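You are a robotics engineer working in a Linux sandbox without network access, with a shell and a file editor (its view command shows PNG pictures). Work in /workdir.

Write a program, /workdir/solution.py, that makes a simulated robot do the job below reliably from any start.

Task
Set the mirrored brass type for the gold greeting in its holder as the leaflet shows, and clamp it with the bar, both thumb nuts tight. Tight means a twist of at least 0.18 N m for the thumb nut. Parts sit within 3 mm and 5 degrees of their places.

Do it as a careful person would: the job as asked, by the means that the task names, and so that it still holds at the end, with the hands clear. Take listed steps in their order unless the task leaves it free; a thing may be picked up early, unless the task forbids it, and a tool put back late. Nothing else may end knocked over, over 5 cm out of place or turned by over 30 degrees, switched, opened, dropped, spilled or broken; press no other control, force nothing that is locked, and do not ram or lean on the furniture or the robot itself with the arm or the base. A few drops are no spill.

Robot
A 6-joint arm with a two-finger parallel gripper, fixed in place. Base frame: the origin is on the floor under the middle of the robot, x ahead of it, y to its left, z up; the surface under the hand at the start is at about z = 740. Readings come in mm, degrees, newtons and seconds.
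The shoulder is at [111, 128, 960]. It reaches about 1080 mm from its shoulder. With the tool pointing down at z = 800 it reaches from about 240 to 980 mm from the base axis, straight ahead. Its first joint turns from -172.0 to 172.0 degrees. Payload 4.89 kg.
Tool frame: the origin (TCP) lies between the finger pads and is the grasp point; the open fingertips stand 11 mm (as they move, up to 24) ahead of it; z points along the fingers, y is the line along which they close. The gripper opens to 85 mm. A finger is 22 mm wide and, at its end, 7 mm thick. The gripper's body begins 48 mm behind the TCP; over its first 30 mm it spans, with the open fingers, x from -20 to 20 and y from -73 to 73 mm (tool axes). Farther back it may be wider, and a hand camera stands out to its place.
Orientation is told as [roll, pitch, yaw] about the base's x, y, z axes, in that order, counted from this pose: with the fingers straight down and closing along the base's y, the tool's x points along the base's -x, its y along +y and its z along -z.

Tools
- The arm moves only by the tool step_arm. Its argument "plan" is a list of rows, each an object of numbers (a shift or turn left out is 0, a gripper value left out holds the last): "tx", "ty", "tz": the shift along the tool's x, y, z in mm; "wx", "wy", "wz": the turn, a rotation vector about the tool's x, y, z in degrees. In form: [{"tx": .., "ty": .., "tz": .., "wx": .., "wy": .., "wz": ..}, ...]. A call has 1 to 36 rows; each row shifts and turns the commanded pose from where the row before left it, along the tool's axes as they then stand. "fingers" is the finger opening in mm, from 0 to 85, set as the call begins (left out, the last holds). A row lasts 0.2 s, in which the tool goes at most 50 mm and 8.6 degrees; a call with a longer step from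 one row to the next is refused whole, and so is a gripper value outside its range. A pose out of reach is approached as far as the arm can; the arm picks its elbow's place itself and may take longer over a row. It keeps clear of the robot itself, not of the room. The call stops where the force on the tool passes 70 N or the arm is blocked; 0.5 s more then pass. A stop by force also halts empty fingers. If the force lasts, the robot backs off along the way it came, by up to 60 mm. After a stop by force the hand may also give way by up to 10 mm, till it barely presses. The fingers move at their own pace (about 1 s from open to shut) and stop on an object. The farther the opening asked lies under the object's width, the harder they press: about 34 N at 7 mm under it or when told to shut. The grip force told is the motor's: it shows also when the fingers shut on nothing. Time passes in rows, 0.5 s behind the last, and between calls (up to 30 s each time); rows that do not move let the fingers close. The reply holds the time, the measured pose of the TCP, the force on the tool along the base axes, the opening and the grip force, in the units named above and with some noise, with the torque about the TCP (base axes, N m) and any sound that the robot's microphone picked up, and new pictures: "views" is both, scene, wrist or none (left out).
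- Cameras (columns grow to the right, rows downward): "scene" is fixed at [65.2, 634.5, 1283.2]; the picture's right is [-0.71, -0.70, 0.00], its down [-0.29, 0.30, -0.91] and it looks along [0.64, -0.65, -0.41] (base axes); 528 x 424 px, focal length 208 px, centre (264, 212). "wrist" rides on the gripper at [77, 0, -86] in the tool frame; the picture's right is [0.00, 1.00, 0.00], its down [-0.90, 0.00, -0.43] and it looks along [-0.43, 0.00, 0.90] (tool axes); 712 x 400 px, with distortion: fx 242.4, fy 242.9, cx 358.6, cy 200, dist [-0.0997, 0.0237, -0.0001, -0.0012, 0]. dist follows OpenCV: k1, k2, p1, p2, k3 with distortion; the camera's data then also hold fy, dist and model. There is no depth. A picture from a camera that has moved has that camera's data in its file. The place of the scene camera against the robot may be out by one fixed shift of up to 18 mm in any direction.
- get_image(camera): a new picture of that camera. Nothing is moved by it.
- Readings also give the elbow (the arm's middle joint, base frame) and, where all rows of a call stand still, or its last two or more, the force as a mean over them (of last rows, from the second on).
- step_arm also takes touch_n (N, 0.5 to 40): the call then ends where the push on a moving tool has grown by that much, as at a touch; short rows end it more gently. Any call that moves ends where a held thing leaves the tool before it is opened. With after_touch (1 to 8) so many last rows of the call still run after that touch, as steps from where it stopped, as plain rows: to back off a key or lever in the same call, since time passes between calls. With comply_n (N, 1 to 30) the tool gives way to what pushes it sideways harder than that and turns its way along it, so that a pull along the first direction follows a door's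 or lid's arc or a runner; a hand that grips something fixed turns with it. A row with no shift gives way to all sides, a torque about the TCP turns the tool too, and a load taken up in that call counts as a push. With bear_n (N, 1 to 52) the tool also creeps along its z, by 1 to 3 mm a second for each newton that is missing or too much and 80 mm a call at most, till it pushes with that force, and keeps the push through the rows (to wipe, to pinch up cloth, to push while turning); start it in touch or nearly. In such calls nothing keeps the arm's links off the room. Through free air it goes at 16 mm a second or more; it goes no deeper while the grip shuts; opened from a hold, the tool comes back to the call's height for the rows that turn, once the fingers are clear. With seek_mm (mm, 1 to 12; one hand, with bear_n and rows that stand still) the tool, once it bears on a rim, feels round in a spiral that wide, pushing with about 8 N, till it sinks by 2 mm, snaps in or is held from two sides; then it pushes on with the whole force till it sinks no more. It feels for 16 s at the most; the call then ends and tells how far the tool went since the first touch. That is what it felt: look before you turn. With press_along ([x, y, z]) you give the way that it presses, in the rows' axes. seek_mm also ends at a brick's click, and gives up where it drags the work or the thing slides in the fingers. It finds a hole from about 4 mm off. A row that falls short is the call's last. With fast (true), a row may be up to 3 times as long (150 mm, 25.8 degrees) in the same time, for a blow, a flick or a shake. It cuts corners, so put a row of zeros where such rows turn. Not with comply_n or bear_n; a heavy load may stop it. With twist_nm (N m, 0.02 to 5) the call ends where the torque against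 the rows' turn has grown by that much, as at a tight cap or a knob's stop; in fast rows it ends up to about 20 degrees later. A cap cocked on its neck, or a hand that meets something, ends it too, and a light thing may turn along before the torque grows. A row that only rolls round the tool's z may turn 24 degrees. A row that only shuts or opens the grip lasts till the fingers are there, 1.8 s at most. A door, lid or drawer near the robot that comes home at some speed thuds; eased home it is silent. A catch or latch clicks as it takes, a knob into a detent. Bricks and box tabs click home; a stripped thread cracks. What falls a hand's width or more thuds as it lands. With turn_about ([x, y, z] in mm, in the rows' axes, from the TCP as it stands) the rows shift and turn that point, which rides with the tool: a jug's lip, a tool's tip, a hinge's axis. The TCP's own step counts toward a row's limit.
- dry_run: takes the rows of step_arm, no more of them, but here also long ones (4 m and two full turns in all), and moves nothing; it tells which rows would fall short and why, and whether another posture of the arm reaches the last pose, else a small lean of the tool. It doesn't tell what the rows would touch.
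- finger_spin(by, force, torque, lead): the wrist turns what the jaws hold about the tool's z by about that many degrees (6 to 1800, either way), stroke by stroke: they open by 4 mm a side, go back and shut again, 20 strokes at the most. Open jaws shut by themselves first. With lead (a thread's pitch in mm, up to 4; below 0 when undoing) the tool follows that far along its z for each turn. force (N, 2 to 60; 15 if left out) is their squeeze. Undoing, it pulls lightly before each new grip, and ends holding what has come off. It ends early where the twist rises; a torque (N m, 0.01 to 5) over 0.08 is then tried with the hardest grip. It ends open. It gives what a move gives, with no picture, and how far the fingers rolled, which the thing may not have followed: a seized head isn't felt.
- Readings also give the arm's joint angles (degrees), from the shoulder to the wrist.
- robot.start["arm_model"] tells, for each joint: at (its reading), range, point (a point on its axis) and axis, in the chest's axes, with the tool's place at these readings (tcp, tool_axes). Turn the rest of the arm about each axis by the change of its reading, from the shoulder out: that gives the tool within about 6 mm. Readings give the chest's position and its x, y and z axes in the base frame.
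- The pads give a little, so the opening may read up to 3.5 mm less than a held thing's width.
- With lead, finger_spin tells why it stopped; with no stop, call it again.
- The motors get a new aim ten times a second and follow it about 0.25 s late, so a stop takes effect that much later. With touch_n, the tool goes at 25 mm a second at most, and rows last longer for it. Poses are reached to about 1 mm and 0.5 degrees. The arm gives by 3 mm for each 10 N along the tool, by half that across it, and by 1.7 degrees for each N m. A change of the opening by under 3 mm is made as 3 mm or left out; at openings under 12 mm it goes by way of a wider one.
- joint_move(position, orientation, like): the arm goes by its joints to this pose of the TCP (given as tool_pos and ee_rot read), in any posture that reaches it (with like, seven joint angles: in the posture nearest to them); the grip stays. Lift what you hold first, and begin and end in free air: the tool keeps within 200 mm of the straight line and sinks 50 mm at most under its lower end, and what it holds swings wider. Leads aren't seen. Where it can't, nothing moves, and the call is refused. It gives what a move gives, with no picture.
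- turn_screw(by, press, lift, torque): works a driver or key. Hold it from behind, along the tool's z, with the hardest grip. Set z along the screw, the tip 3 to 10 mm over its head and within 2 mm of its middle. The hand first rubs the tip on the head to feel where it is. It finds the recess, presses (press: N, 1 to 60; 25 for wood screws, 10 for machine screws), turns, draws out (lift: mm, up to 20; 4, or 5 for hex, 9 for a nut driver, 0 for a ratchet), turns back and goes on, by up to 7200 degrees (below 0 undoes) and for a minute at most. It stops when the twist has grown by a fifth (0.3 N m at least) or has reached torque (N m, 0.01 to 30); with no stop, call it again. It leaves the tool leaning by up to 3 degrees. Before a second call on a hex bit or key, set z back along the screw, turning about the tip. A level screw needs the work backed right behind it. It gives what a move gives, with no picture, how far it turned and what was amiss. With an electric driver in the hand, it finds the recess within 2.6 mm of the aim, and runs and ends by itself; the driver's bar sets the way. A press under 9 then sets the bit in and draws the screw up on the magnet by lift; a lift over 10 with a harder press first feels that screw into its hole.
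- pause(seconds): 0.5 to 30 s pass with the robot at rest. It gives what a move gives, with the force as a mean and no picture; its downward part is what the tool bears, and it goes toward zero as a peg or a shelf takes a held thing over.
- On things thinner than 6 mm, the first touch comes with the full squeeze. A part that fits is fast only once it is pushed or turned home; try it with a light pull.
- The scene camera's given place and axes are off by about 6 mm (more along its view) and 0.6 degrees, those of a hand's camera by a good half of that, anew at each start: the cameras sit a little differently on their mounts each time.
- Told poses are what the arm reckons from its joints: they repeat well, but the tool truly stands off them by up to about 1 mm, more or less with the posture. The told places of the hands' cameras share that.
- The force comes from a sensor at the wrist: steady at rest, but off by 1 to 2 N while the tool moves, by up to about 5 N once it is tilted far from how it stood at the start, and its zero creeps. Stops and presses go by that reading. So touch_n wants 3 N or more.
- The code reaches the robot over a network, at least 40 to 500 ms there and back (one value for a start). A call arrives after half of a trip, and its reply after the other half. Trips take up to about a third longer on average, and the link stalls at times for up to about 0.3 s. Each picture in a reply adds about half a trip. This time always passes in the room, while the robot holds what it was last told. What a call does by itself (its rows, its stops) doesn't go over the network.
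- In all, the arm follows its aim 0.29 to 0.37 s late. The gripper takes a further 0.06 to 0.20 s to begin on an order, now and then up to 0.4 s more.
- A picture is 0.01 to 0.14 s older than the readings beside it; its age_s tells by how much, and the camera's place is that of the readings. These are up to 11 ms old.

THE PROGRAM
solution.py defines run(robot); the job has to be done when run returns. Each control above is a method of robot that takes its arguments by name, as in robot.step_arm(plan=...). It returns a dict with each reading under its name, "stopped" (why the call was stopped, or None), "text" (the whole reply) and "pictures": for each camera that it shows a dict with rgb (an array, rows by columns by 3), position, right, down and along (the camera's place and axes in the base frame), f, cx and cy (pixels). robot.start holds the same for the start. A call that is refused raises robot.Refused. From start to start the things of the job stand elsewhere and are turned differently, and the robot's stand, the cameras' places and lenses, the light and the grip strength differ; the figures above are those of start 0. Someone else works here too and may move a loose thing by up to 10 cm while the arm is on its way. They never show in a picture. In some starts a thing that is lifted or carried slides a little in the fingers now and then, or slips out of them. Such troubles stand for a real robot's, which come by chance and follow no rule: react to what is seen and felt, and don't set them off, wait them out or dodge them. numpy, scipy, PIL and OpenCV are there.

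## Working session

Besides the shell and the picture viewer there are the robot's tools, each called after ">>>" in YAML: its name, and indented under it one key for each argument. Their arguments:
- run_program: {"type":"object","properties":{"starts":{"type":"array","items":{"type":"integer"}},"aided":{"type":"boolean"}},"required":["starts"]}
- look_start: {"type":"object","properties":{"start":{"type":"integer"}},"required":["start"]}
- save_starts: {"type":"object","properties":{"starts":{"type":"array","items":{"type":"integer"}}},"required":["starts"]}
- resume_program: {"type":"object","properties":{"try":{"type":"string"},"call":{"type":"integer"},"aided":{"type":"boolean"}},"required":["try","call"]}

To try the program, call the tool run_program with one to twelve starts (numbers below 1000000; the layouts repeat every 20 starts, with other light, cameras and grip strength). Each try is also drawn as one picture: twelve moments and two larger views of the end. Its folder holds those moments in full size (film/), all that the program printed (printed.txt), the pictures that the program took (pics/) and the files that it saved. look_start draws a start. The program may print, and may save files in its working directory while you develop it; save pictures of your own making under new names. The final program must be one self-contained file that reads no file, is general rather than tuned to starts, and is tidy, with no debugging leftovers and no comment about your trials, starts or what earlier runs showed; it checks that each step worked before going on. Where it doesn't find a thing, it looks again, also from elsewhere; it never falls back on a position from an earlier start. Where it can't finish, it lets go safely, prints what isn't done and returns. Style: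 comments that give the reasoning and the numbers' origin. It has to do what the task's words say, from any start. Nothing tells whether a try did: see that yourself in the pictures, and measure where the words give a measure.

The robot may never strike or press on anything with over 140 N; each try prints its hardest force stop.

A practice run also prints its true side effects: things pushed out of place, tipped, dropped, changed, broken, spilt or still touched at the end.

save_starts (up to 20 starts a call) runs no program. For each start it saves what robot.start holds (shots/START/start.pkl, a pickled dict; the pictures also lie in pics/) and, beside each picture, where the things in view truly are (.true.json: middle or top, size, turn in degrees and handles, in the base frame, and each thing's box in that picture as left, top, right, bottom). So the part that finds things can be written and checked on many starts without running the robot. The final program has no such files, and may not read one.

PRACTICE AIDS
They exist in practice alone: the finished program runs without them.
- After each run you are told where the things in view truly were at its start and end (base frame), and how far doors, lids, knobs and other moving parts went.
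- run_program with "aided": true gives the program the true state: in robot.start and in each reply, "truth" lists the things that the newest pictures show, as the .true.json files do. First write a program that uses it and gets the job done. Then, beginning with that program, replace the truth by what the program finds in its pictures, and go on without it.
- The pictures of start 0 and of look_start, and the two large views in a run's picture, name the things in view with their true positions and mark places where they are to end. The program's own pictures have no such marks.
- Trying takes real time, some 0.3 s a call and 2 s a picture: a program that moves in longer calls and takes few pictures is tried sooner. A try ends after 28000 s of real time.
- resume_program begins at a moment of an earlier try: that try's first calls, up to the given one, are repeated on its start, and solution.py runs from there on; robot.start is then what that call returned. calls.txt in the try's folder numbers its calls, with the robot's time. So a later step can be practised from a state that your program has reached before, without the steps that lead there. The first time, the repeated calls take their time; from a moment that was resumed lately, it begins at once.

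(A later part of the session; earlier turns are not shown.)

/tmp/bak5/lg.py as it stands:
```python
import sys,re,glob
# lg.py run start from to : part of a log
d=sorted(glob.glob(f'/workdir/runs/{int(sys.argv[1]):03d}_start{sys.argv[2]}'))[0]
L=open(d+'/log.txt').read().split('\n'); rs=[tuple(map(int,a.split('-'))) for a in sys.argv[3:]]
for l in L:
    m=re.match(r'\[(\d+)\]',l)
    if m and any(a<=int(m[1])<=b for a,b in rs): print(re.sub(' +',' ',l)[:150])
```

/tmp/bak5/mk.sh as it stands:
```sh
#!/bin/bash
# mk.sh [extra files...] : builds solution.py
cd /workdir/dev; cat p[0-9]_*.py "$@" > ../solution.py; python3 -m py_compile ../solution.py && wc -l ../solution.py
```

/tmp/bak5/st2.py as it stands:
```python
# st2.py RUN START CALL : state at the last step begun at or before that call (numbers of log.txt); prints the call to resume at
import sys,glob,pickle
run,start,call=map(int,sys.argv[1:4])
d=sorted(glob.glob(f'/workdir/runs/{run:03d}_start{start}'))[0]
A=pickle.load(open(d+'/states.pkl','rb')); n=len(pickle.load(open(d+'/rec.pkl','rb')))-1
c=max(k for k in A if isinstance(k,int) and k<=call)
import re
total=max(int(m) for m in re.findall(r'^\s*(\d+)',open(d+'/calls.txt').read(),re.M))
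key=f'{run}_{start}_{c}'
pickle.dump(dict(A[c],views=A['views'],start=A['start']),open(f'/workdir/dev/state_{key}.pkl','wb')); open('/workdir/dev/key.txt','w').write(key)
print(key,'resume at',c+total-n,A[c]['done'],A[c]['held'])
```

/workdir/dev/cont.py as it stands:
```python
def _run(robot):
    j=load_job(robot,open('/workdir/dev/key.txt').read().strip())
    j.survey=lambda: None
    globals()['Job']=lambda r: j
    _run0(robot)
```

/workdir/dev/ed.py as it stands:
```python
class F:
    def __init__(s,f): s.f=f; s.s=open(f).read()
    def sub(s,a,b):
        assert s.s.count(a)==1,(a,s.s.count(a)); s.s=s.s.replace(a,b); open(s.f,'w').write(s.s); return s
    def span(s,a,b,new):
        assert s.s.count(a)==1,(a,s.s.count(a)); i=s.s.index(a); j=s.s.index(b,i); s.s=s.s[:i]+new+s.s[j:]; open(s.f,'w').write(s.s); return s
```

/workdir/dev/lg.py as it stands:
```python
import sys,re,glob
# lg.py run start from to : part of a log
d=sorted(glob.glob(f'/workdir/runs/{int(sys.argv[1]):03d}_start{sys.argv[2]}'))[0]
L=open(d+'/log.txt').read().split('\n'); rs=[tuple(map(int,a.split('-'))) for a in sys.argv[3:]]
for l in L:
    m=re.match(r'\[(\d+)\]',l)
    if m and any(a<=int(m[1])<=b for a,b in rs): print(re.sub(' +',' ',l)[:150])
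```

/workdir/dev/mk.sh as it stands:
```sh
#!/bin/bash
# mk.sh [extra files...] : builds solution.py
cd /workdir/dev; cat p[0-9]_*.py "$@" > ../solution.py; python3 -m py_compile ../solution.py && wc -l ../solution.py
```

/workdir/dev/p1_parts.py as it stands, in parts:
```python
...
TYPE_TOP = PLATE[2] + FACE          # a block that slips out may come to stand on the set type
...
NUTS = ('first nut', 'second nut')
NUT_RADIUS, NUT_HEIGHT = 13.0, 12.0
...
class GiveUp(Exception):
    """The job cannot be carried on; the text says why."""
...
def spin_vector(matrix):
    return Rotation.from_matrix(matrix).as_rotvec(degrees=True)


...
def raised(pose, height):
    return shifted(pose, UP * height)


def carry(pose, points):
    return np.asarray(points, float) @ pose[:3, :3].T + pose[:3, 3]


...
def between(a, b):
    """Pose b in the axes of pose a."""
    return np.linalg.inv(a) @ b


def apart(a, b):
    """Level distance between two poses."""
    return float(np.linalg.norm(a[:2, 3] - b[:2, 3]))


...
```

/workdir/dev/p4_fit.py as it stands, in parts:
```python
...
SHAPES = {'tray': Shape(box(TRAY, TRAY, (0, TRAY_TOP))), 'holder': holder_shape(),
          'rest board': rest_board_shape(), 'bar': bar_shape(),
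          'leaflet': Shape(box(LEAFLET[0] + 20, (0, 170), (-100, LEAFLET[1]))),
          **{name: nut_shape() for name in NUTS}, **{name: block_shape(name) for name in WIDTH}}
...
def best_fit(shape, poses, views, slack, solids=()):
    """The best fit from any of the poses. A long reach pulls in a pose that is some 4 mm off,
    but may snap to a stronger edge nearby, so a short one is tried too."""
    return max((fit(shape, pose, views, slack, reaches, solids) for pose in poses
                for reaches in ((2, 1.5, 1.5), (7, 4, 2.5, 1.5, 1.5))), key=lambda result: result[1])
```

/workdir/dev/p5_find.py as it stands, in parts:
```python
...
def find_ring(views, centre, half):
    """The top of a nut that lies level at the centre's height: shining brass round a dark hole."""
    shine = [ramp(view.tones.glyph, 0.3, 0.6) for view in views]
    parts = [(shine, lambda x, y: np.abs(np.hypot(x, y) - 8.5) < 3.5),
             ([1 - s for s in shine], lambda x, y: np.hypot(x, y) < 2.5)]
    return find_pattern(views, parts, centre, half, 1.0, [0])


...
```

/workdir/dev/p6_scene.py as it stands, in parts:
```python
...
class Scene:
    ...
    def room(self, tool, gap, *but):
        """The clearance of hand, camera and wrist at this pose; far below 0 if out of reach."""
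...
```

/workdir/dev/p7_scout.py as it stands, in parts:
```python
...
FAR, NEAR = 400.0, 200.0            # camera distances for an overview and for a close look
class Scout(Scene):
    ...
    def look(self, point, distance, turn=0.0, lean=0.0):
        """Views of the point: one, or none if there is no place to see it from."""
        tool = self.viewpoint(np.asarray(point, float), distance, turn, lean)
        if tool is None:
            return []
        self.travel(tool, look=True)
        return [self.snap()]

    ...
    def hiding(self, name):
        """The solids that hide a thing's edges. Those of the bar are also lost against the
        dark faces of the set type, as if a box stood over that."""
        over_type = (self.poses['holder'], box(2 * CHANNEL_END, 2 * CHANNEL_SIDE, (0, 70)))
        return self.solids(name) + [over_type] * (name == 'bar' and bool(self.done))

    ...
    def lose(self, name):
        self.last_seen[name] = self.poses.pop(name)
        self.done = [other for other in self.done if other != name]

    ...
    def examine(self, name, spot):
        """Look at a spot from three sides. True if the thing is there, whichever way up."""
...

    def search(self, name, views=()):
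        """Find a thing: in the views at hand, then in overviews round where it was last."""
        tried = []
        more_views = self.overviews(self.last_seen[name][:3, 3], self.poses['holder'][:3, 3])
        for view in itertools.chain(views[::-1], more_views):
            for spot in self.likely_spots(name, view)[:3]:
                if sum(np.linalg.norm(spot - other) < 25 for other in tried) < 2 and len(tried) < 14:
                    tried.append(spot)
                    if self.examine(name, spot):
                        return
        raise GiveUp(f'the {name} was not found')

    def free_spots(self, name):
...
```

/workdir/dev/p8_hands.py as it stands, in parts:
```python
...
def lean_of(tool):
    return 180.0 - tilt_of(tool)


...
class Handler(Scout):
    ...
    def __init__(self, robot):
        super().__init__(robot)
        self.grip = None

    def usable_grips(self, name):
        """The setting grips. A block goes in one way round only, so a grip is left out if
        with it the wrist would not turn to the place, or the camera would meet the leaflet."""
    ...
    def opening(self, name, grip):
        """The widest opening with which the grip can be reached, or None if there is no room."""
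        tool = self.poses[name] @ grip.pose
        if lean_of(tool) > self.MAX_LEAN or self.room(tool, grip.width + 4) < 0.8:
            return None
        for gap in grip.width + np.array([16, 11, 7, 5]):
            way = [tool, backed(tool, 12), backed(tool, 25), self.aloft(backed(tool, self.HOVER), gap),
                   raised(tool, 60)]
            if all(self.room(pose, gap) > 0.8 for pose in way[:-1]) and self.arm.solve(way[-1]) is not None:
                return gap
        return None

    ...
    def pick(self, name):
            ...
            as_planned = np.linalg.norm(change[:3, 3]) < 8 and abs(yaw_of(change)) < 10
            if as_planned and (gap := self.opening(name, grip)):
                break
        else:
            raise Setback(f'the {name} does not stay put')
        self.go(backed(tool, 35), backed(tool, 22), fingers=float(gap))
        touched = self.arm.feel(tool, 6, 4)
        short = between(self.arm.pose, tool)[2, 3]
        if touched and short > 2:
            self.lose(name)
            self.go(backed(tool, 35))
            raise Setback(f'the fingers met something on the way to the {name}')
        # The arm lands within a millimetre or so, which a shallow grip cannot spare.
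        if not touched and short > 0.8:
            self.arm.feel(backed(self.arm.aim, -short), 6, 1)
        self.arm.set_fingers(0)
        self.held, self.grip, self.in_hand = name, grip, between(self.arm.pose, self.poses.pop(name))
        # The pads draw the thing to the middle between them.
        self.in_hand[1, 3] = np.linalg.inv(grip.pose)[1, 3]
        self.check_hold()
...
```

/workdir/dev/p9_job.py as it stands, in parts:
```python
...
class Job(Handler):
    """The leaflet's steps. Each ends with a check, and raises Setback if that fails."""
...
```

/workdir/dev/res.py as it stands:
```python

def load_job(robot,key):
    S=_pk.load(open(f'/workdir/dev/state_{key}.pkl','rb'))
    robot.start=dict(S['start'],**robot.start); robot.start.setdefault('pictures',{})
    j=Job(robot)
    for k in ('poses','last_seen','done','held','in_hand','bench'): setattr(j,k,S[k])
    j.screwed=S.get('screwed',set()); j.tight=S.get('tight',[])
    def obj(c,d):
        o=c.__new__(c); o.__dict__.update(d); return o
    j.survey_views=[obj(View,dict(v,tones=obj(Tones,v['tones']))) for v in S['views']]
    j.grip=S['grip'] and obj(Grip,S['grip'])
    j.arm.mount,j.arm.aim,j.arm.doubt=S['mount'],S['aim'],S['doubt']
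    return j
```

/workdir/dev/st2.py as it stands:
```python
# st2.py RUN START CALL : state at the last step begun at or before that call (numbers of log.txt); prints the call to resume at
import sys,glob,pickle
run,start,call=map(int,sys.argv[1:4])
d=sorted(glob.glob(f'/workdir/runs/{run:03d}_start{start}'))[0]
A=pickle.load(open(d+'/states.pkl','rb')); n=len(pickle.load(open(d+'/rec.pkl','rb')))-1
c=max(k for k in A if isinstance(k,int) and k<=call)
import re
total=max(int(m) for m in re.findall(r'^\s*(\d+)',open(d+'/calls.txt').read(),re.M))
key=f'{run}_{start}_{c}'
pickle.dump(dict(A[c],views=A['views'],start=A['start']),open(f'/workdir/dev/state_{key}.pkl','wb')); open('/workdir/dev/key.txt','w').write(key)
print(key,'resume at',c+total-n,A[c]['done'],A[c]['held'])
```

```bash
cd /workdir/dev && python3 - <<'E'
from ed import F
F('p7_scout.py').sub('''    def search(self, name, views=()):''','''    def examine_type(self, name):
        """A nut that lies on the set type is brass on brass, and shows by its shape alone.
        Letters may make a ring too, so the best ring of each patch has its edges tried."""
        top = raised(self.poses['holder'], TYPE_TOP + NUT_HEIGHT)
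        views = [view for turn in (-100, 0, 100) for view in self.look(top[:3, 3], NEAR, turn)]
        rings = [find_ring(views, carry(top, (x, y, 0)), 24)[0] for x in range(-60, 61, 30) for y in (-26, 0, 26)]
        pose, share = best_fit(SHAPES[name], [raised(ring, -NUT_HEIGHT) for ring in rings], views,
                               (3, 3, 2, 4, 4, 0), self.hiding(name))
        if share > 0.5:
            self.poses[name] = pose
        return share > 0.5

    def search(self, name, views=()):''').sub('''                    if self.examine(name, spot):
                        return
        raise GiveUp(f'the {name} was not found')''','''                    if self.examine(name, spot):
                        return
        if not (name in NUTS and self.done and self.examine_type(name)):
            raise GiveUp(f'the {name} was not found')''')
F('p8_hands.py').sub('''        self.grip = None

''','''        self.grip = None
        self.blocked = []           # the poses of thing and tool at which the fingers met something

''').sub('''        tool = self.poses[name] @ grip.pose
        if lean_of(tool) > self.MAX_LEAN or self.room(tool, grip.width + 4) < 0.8:
            return None
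''','''        tool = self.poses[name] @ grip.pose
        # A way that was blocked twice, with the thing lying as it does now, is not tried again.
        blocks = sum(apart(pose, self.poses[name]) < 2.5
                     and np.linalg.norm(spin_vector(between(tried, tool)[:3, :3])) < 25
                     for pose, tried in self.blocked)
        if blocks > 1 or lean_of(tool) > self.MAX_LEAN or self.room(tool, grip.width + 4) < 0.8:
            return None
''').sub('''        if touched and short > 2:
            self.lose(name)
''','''        if touched and short > 2:
            self.blocked.append((self.poses[name], tool))
            self.lose(name)
''')
E
awk 'length>110{print FILENAME": "FNR}' p[0-9]_*.py
python3 lg.py 53 433 20-140 | cut -c1-150; python3 st2.py 53 437 385; python3 st2.py 53 433 45
```

```text
p7_scout.py: 335
[25] fit hover star [ 0.4 -0.3 0.6 0. 0. -0.4] 0.88
[27] feel False [-1.7 -0.3 11.4] yaw 0.03 F [-0.4 0.5 -1.5] M [-0.6 -0.5 0.1] gap 28.10
[28] feel True [-1.7 -0.3 0.7] yaw 0.03 F [-0.6 1. -1.3] M [-1.3 -0.7 0. ] gap 28.10
[30] feel True [ 0.2 -0.1 3.6] yaw 0.03 F [-2. 0. -1.8] M [-0.4 -0.6 -0.4] gap 28.10
[31] feel False [ 0.4 -0.2 0.5] yaw 0.03 F [0.2 0.1 1.2] M [0.4 0.7 0. ] gap 28.10
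[33] fit sits star [ 0.1 -0.1 0.2 0. 0. 0. ] 1.00
[33] set_block W 0 t 115.80
[33] grip [ 0. 0. 37.8] lean 0.00 44.00 True at [364.5 499.2 747. ]
[34] fit confirm W [-0.4 0.1 0. 0. 0. 0. ] 0.84
[40] DROP W [567.1 315.6 837.1]
[42] !! Setback: dropped
[42] recover t 139.20
[44] search W t 141.40
[45] examine W [603.5 292.6 758. ] t 144.20
[48] find_pose [584.7 299.9 775.4] tilt 93.10 yaw 38.73 share 0.74 vote 0.8882406
[48] fit examine ['W'] [-0. -1.2 0.7 -0. 0. 0. ] 0.33
[48] review t 155.30
[50] set_block W 1 t 167.70
[50] spot [747.7 -70.5] [177.7 609.5] [597.7 149.5]
[50] grip [10.4 0. 34.3] lean 45.10 44.00 False at [584.7 299.9 775.4]
[52] fit confirm W [ 0.2 0.2 -0.3 0.2 -0.6 -0.2] 0.91
[55] !! Setback: the fingers met something on the way to the W
[55] recover t 183.40
[57] search W t 185.80
[58] examine W [604. 292.9 758. ] t 190.80
[61] find_pose [584.6 299.5 776.2] tilt 93.26 yaw 37.25 share 0.72 vote 0.8935969
[61] fit examine ['W'] [ 0. -1.3 0.6 0.4 -0. 0. ] 0.30
[61] review t 202.00
[63] fit sits star [ 0.4 -0.7 1.5 0. 0. -0.2] 0.99
[63] set_block W 2 t 212.90
[63] spot [747.8 -70.6] [177.8 609.4] [597.8 149.4]
[63] grip [10.4 0. 34.3] lean 44.98 44.00 False at [584.6 299.5 776.2]
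[65] fit confirm W [-0.2 -0.3 -0.3 0.1 -0.5 -1.1] 0.91
[68] !! Setback: the fingers met something on the way to the W
[68] recover t 228.00
[70] search W t 230.40
[71] examine W [604.1 293.7 758. ] t 235.50
[74] find_pose [584.6 299.6 775.9] tilt 93.25 yaw 37.14 share 0.74 vote 0.88924414
[74] fit examine ['W'] [ 0. -1.4 0.7 0.4 0. 0. ] 0.30
[74] review t 246.60
[76] fit sits star [ 0.4 -0.7 1.6 0. 0. -0.1] 0.99
[76] set_block W 3 t 258.20
[76] spot [747.7 -70.7] [177.7 609.3] [597.7 149.3]
[76] grip [10.4 0. 34.3] lean 44.99 44.00 False at [584.6 299.6 775.9]
[78] fit confirm W [-0.1 -0.2 -0.4 0.3 -0.5 -1. ] 0.91
[81] !! Setback: the fingers met something on the way to the W
[81] recover t 273.70
[83] search W t 276.10
[84] examine W [603.4 293.1 758. ] t 281.10
[87] find_pose [584.5 299.6 775.9] tilt 93.04 yaw 38.34 share 0.69 vote 0.89582294
[87] fit examine ['W'] [ 0. -1.4 0.6 -0.8 0. -0. ] 0.28
[87] review t 292.30
[89] set_block W 4 t 303.60
[89] spot [748. -70.7] [178. 609.3] [598. 149.3]
[89] grip [10.4 0. 34.3] lean 44.83 44.00 False at [584.5 299.6 775.9]
[91] fit confirm W [ 0. -0.1 -0.2 0.2 -0.6 -0.9] 0.91
[94] !! Setback: the fingers met something on the way to the W
[94] recover t 319.20
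[96] search W t 321.60
[97] examine W [603.7 293. 758. ] t 326.60
[100] find_pose [584.5 299.6 776. ] tilt 93.48 yaw 36.42 share 0.71 vote 0.8838826
[100] fit examine ['W'] [-0. -1.6 0.8 0.2 -0. 0. ] 0.32
[100] review t 337.90
[102] set_block W 5 t 349.30
[102] spot [747.8 -70.5] [177.8 609.5] [597.8 149.5]
[102] grip [10.4 0. 34.3] lean 45.24 44.00 False at [584.5 299.6 776. ]
[104] fit confirm W [-0.2 -0.2 -0.4 0.1 -0.2 -1. ] 0.91
[107] !! Setback: the fingers met something on the way to the W
[107] recover t 364.60
[109] search W t 367.00
[110] examine W [604.1 293.7 758. ] t 372.00
[113] find_pose [584.6 299.8 775.7] tilt 93.48 yaw 36.35 share 0.70 vote 0.8952454
[113] fit examine ['W'] [ 0. -1.3 0.9 0.6 -0. -0. ] 0.30
[113] review t 383.30
[115] fit sits star [ 0.4 -0.6 1.5 0. 0. -0.1] 0.99
[115] set_block W 6 t 395.20
[115] spot [747.8 -70.7] [177.8 609.3] [597.8 149.3]
[115] grip [10.4 0. 34.3] lean 45.22 44.00 False at [584.6 299.8 775.7]
[117] fit confirm W [ 0.3 0.1 -0.2 0.2 -0.3 -1. ] 0.91
[120] !! Setback: the fingers met something on the way to the W
[120] recover t 410.30
[122] search W t 412.70
[123] examine W [603.4 293.2 758. ] t 417.70
[126] find_pose [584.7 299.8 775.6] tilt 93.17 yaw 38.19 share 0.73 vote 0.8948481
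[126] fit examine ['W'] [ 0. -1.3 0.7 -0.1 -0. -0. ] 0.28
[126] review t 429.00
[128] fit sits star [ 0.4 -0.6 1.5 0. 0. -0.2] 0.99
[128] set_block W 7 t 439.80
[128] spot [747.9 -70.6] [177.9 609.4] [597.9 149.4]
[128] grip [10.4 0. 34.3] lean 45.10 44.00 False at [584.7 299.8 775.6]
[130] fit confirm W [-0.3 0.2 -0.2 0.3 -0.3 -0.4] 0.91
[133] !! Setback: the fingers met something on the way to the W
[133] recover t 454.80
[135] search W t 457.20
[136] examine W [603.7 293.3 758. ] t 462.30
[139] find_pose [584.7 299.7 776. ] tilt 93.41 yaw 36.72 share 0.72 vote 0.88570356
[139] fit examine ['W'] [ 0. -1.5 0.8 0.3 0. 0. ] 0.32
[139] review t 473.70
53_437_385 resume at 385 ['star', 'W', 'I', 'T', 'H', 'L', 'O', 'V', 'E', 'heart', 'bar'] None
53_433_44 resume at 44 ['star'] None
```

```bash
cd /workdir/dev && python3 - <<'E'
from ed import F
F('p7_scout.py').sub('''        rings = [find_ring(views, carry(top, (x, y, 0)), 24)[0] for x in range(-60, 61, 30) for y in (-26, 0, 26)]
        pose, share = best_fit(SHAPES[name], [raised(ring, -NUT_HEIGHT) for ring in rings], views,
                               (3, 3, 2, 4, 4, 0), self.hiding(name))
''','''        starts = [raised(find_ring(views, carry(top, (x, y, 0)), 24)[0], -NUT_HEIGHT)
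                  for x in range(-60, 61, 30) for y in (-26, 0, 26)]
        pose, share = best_fit(SHAPES[name], starts, views, (3, 3, 2, 4, 4, 0), self.hiding(name))
''')
E
cat > stop.py <<'E'
_ns2 = Job.next_step
def _next2(s, attempt):
    if 'W' in s.done and len(s.done) < 4 or 'first nut' in s.done: raise GiveUp('practice step over')
    return _ns2(s, attempt)
Job.next_step = _next2
E
./mk.sh dbg.py res.py cont.py stop.py; cat key.txt
```

```text
2246 ../solution.py
53_433_44
```

>>> resume_program:
  try: "053_start433"
  call: 44

```text
start 433: the program ran to its end; ended at 331 s after 62 calls; force stops 0; side effects: none; picture: runs/054_start433/film.png
truly, at the start (base frame, mm): type holder middle [608.0, 310.0, 760.0], turned -40.0 degrees; brass star block middle [455.0, 420.0, 763.0], turned -41.0 degrees; letter w block middle [365.0, 499.0, 763.0], turned -41.0 degrees; letter i block middle [563.0, 544.0, 763.0], turned -41.0 degrees; letter t block middle [509.0, 482.0, 763.0], turned -41.0 degrees; letter h block middle [518.0, 583.0, 763.0], turned -41.0 degrees; letter l block middle [419.0, 561.0, 763.0], turned -41.0 degrees; letter o block middle [464.0, 521.0, 763.0], turned -41.0 degrees; letter v block middle [320.0, 538.0, 763.0], turned -41.0 degrees; letter e block middle [473.0, 623.0, 763.0], turned -41.0 degrees; brass heart block middle [410.0, 460.0, 763.0], turned -41.0 degrees; clamp bar middle [800.0, 196.0, 764.0], turned 45.0 degrees; thumb nut middle [824.0, 295.0, 752.0], turned 146.0 degrees; thumb nut middle [849.0, 337.0, 746.0], turned 145.0 degrees; clamp board middle [821.0, 175.0, 749.0], turned -45.0 degrees
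truly, at the end (base frame, mm): type holder middle [608.0, 310.0, 760.0], turned -40.0 degrees; brass star block middle [553.0, 327.0, 768.0], turned 140.0 degrees; letter w block middle [576.0, 307.0, 768.0], turned 140.0 degrees; letter i block middle [563.0, 544.0, 763.0], turned -41.0 degrees; letter t block middle [509.0, 482.0, 763.0], turned -41.0 degrees; letter h block middle [518.0, 583.0, 763.0], turned -41.0 degrees; letter l block middle [419.0, 561.0, 763.0], turned -41.0 degrees; letter o block middle [464.0, 521.0, 763.0], turned -41.0 degrees; letter v block middle [320.0, 538.0, 763.0], turned -41.0 degrees; letter e block middle [473.0, 623.0, 763.0], turned -41.0 degrees; brass heart block middle [410.0, 460.0, 763.0], turned -41.0 degrees; clamp bar middle [800.0, 196.0, 764.0], turned 45.0 degrees; thumb nut middle [824.0, 295.0, 752.0], turned 146.0 degrees; thumb nut middle [849.0, 337.0, 746.0], turned 145.0 degrees; type board middle [441.0, 541.0, 746.0], turned -41.0 degrees; clamp board middle [821.0, 175.0, 749.0], turned -45.0 degrees
[8] Setback: the fingers met something on the way to the W
[21] Setback: the fingers met something on the way to the W
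[61] Cannot go on: practice step over
[62] Not done: I not in place, T not in place, H not in place, L not in place, O not in place, V not in place, E not in place, heart not in place, bar not in place, first nut not in place, second nut not in place, first nut not tight, second nut not tight
```

```bash
cd /workdir/dev && python3 st2.py 53 437 385
```

```text
53_437_385 resume at 385 ['star', 'W', 'I', 'T', 'H', 'L', 'O', 'V', 'E', 'heart', 'bar'] None
```

>>> resume_program:
  try: "053_start437"
  call: 385

```text
start 437: the program ran to its end; ended at 1401 s after 32 calls; force stops 0; side effects: none; picture: runs/055_start437/film.png
truly, at the start (base frame, mm): type holder middle [682.0, 314.0, 760.0], turned -25.0 degrees; brass star block middle [470.0, 393.0, 763.0], turned -45.0 degrees; letter w block middle [385.0, 479.0, 763.0], turned -45.0 degrees; letter i block middle [586.0, 509.0, 763.0], turned -45.0 degrees; letter t block middle [528.0, 451.0, 763.0], turned -45.0 degrees; letter h block middle [544.0, 551.0, 763.0], turned -45.0 degrees; letter l block middle [444.0, 536.0, 763.0], turned -45.0 degrees; letter o block middle [486.0, 494.0, 763.0], turned -45.0 degrees; letter v block middle [343.0, 521.0, 763.0], turned -45.0 degrees; letter e block middle [502.0, 594.0, 763.0], turned -45.0 degrees; brass heart block middle [428.0, 436.0, 763.0], turned -45.0 degrees; clamp bar middle [831.0, 173.0, 764.0], turned 45.0 degrees; thumb nut middle [974.0, 213.0, 753.0], turned -74.0 degrees; thumb nut middle [876.0, 90.0, 755.0], turned 54.0 degrees; letter k block middle [401.0, 579.0, 763.0], turned -45.0 degrees; type board middle [465.0, 515.0, 746.0], turned -45.0 degrees
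truly, at the end (base frame, mm): type holder middle [682.0, 314.0, 760.0], turned -25.0 degrees; brass star block middle [624.0, 316.0, 768.0], turned 155.0 degrees; letter w block middle [652.0, 303.0, 768.0], turned 155.0 degrees; letter i block middle [675.0, 293.0, 768.0], turned 155.0 degrees; letter t block middle [694.0, 284.0, 768.0], turned 155.0 degrees; letter h block middle [719.0, 273.0, 768.0], turned 155.0 degrees; letter l block middle [641.0, 358.0, 768.0], turned 155.0 degrees; letter o block middle [664.0, 347.0, 768.0], turned 155.0 degrees; letter v block middle [689.0, 335.0, 768.0], turned 155.0 degrees; letter e block middle [712.0, 325.0, 768.0], turned 155.0 degrees; brass heart block middle [736.0, 314.0, 768.0], turned 156.0 degrees; clamp bar middle [682.0, 314.0, 765.0], turned 155.0 degrees; thumb nut middle [974.0, 213.0, 753.0], turned -74.0 degrees; thumb nut middle [587.0, 358.0, 776.0], turned -174.0 degrees; type board middle [465.0, 515.0, 746.0], turned -45.0 degrees; leaflet middle [814.0, 547.0, 873.0], turned -48.0 degrees
[31] Cannot go on: practice step over
[32] Not done: second nut not in place, first nut not tight, second nut not tight
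```

```bash
cd /workdir/dev && python3 lg.py 55 437 0-40 | cut -c1-150; ./mk.sh && awk 'length>110{print FILENAME": "FNR}' ../solution.py; grep -nE "DEV|pickle|open\(|truth|import " ../solution.py; python3 -m pyflakes ../solution.py 2>&1 | head; cp ../solution.py /tmp/final_a.py
```

```text
[0] search first nut t 1166.30
[15] fit examine_type first nut [-71.5 -36.8 0.5 -2.6 -0.3 0. ] 0.78
[15] run_nut_down first nut t 1217.60
[15] grip [ 0. 0. 26.5] lean 2.59 42.00 True at [658.1 291.1 784.5]
[16] fit confirm first nut [ 0.2 0.3 -0.1 0.5 -0.3 0. ] 0.72
[22] fit hover first nut [ 0.2 0.6 -0.1 0.8 0.8 -0. ] 0.75
[22] fit follow_holder [-0.2 -1.3 0.1 0. 0. 0. ] 0.97
[24] feel True [0.1 0.1 6.4] yaw -140.04 F [ 0.4 -0.1 0.7] M [-0.1 0.2 0.3] gap 25.90
[25] STOP finger_spin 360.00 0.00 0.00
[27] STOP finger_spin 900.00 0.00 0.10
[29] STOP finger_spin 792.00 0.01 0.10
[31] fit sits first nut [-0.7 0.2 1.1 0. -0.8 -0.1] 0.88
[31] !! Cannot go on: practice step over
[32] !! Not done: second nut not in place, first nut not tight, second nut not tight
2129 ../solution.py
10:import copy
11:import functools
12:import itertools
14:import cv2
15:import numpy as np
16:from scipy.optimize import least_squares
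17:from scipy.spatial.transform import Rotation
python3.13: No module named pyflakes
```

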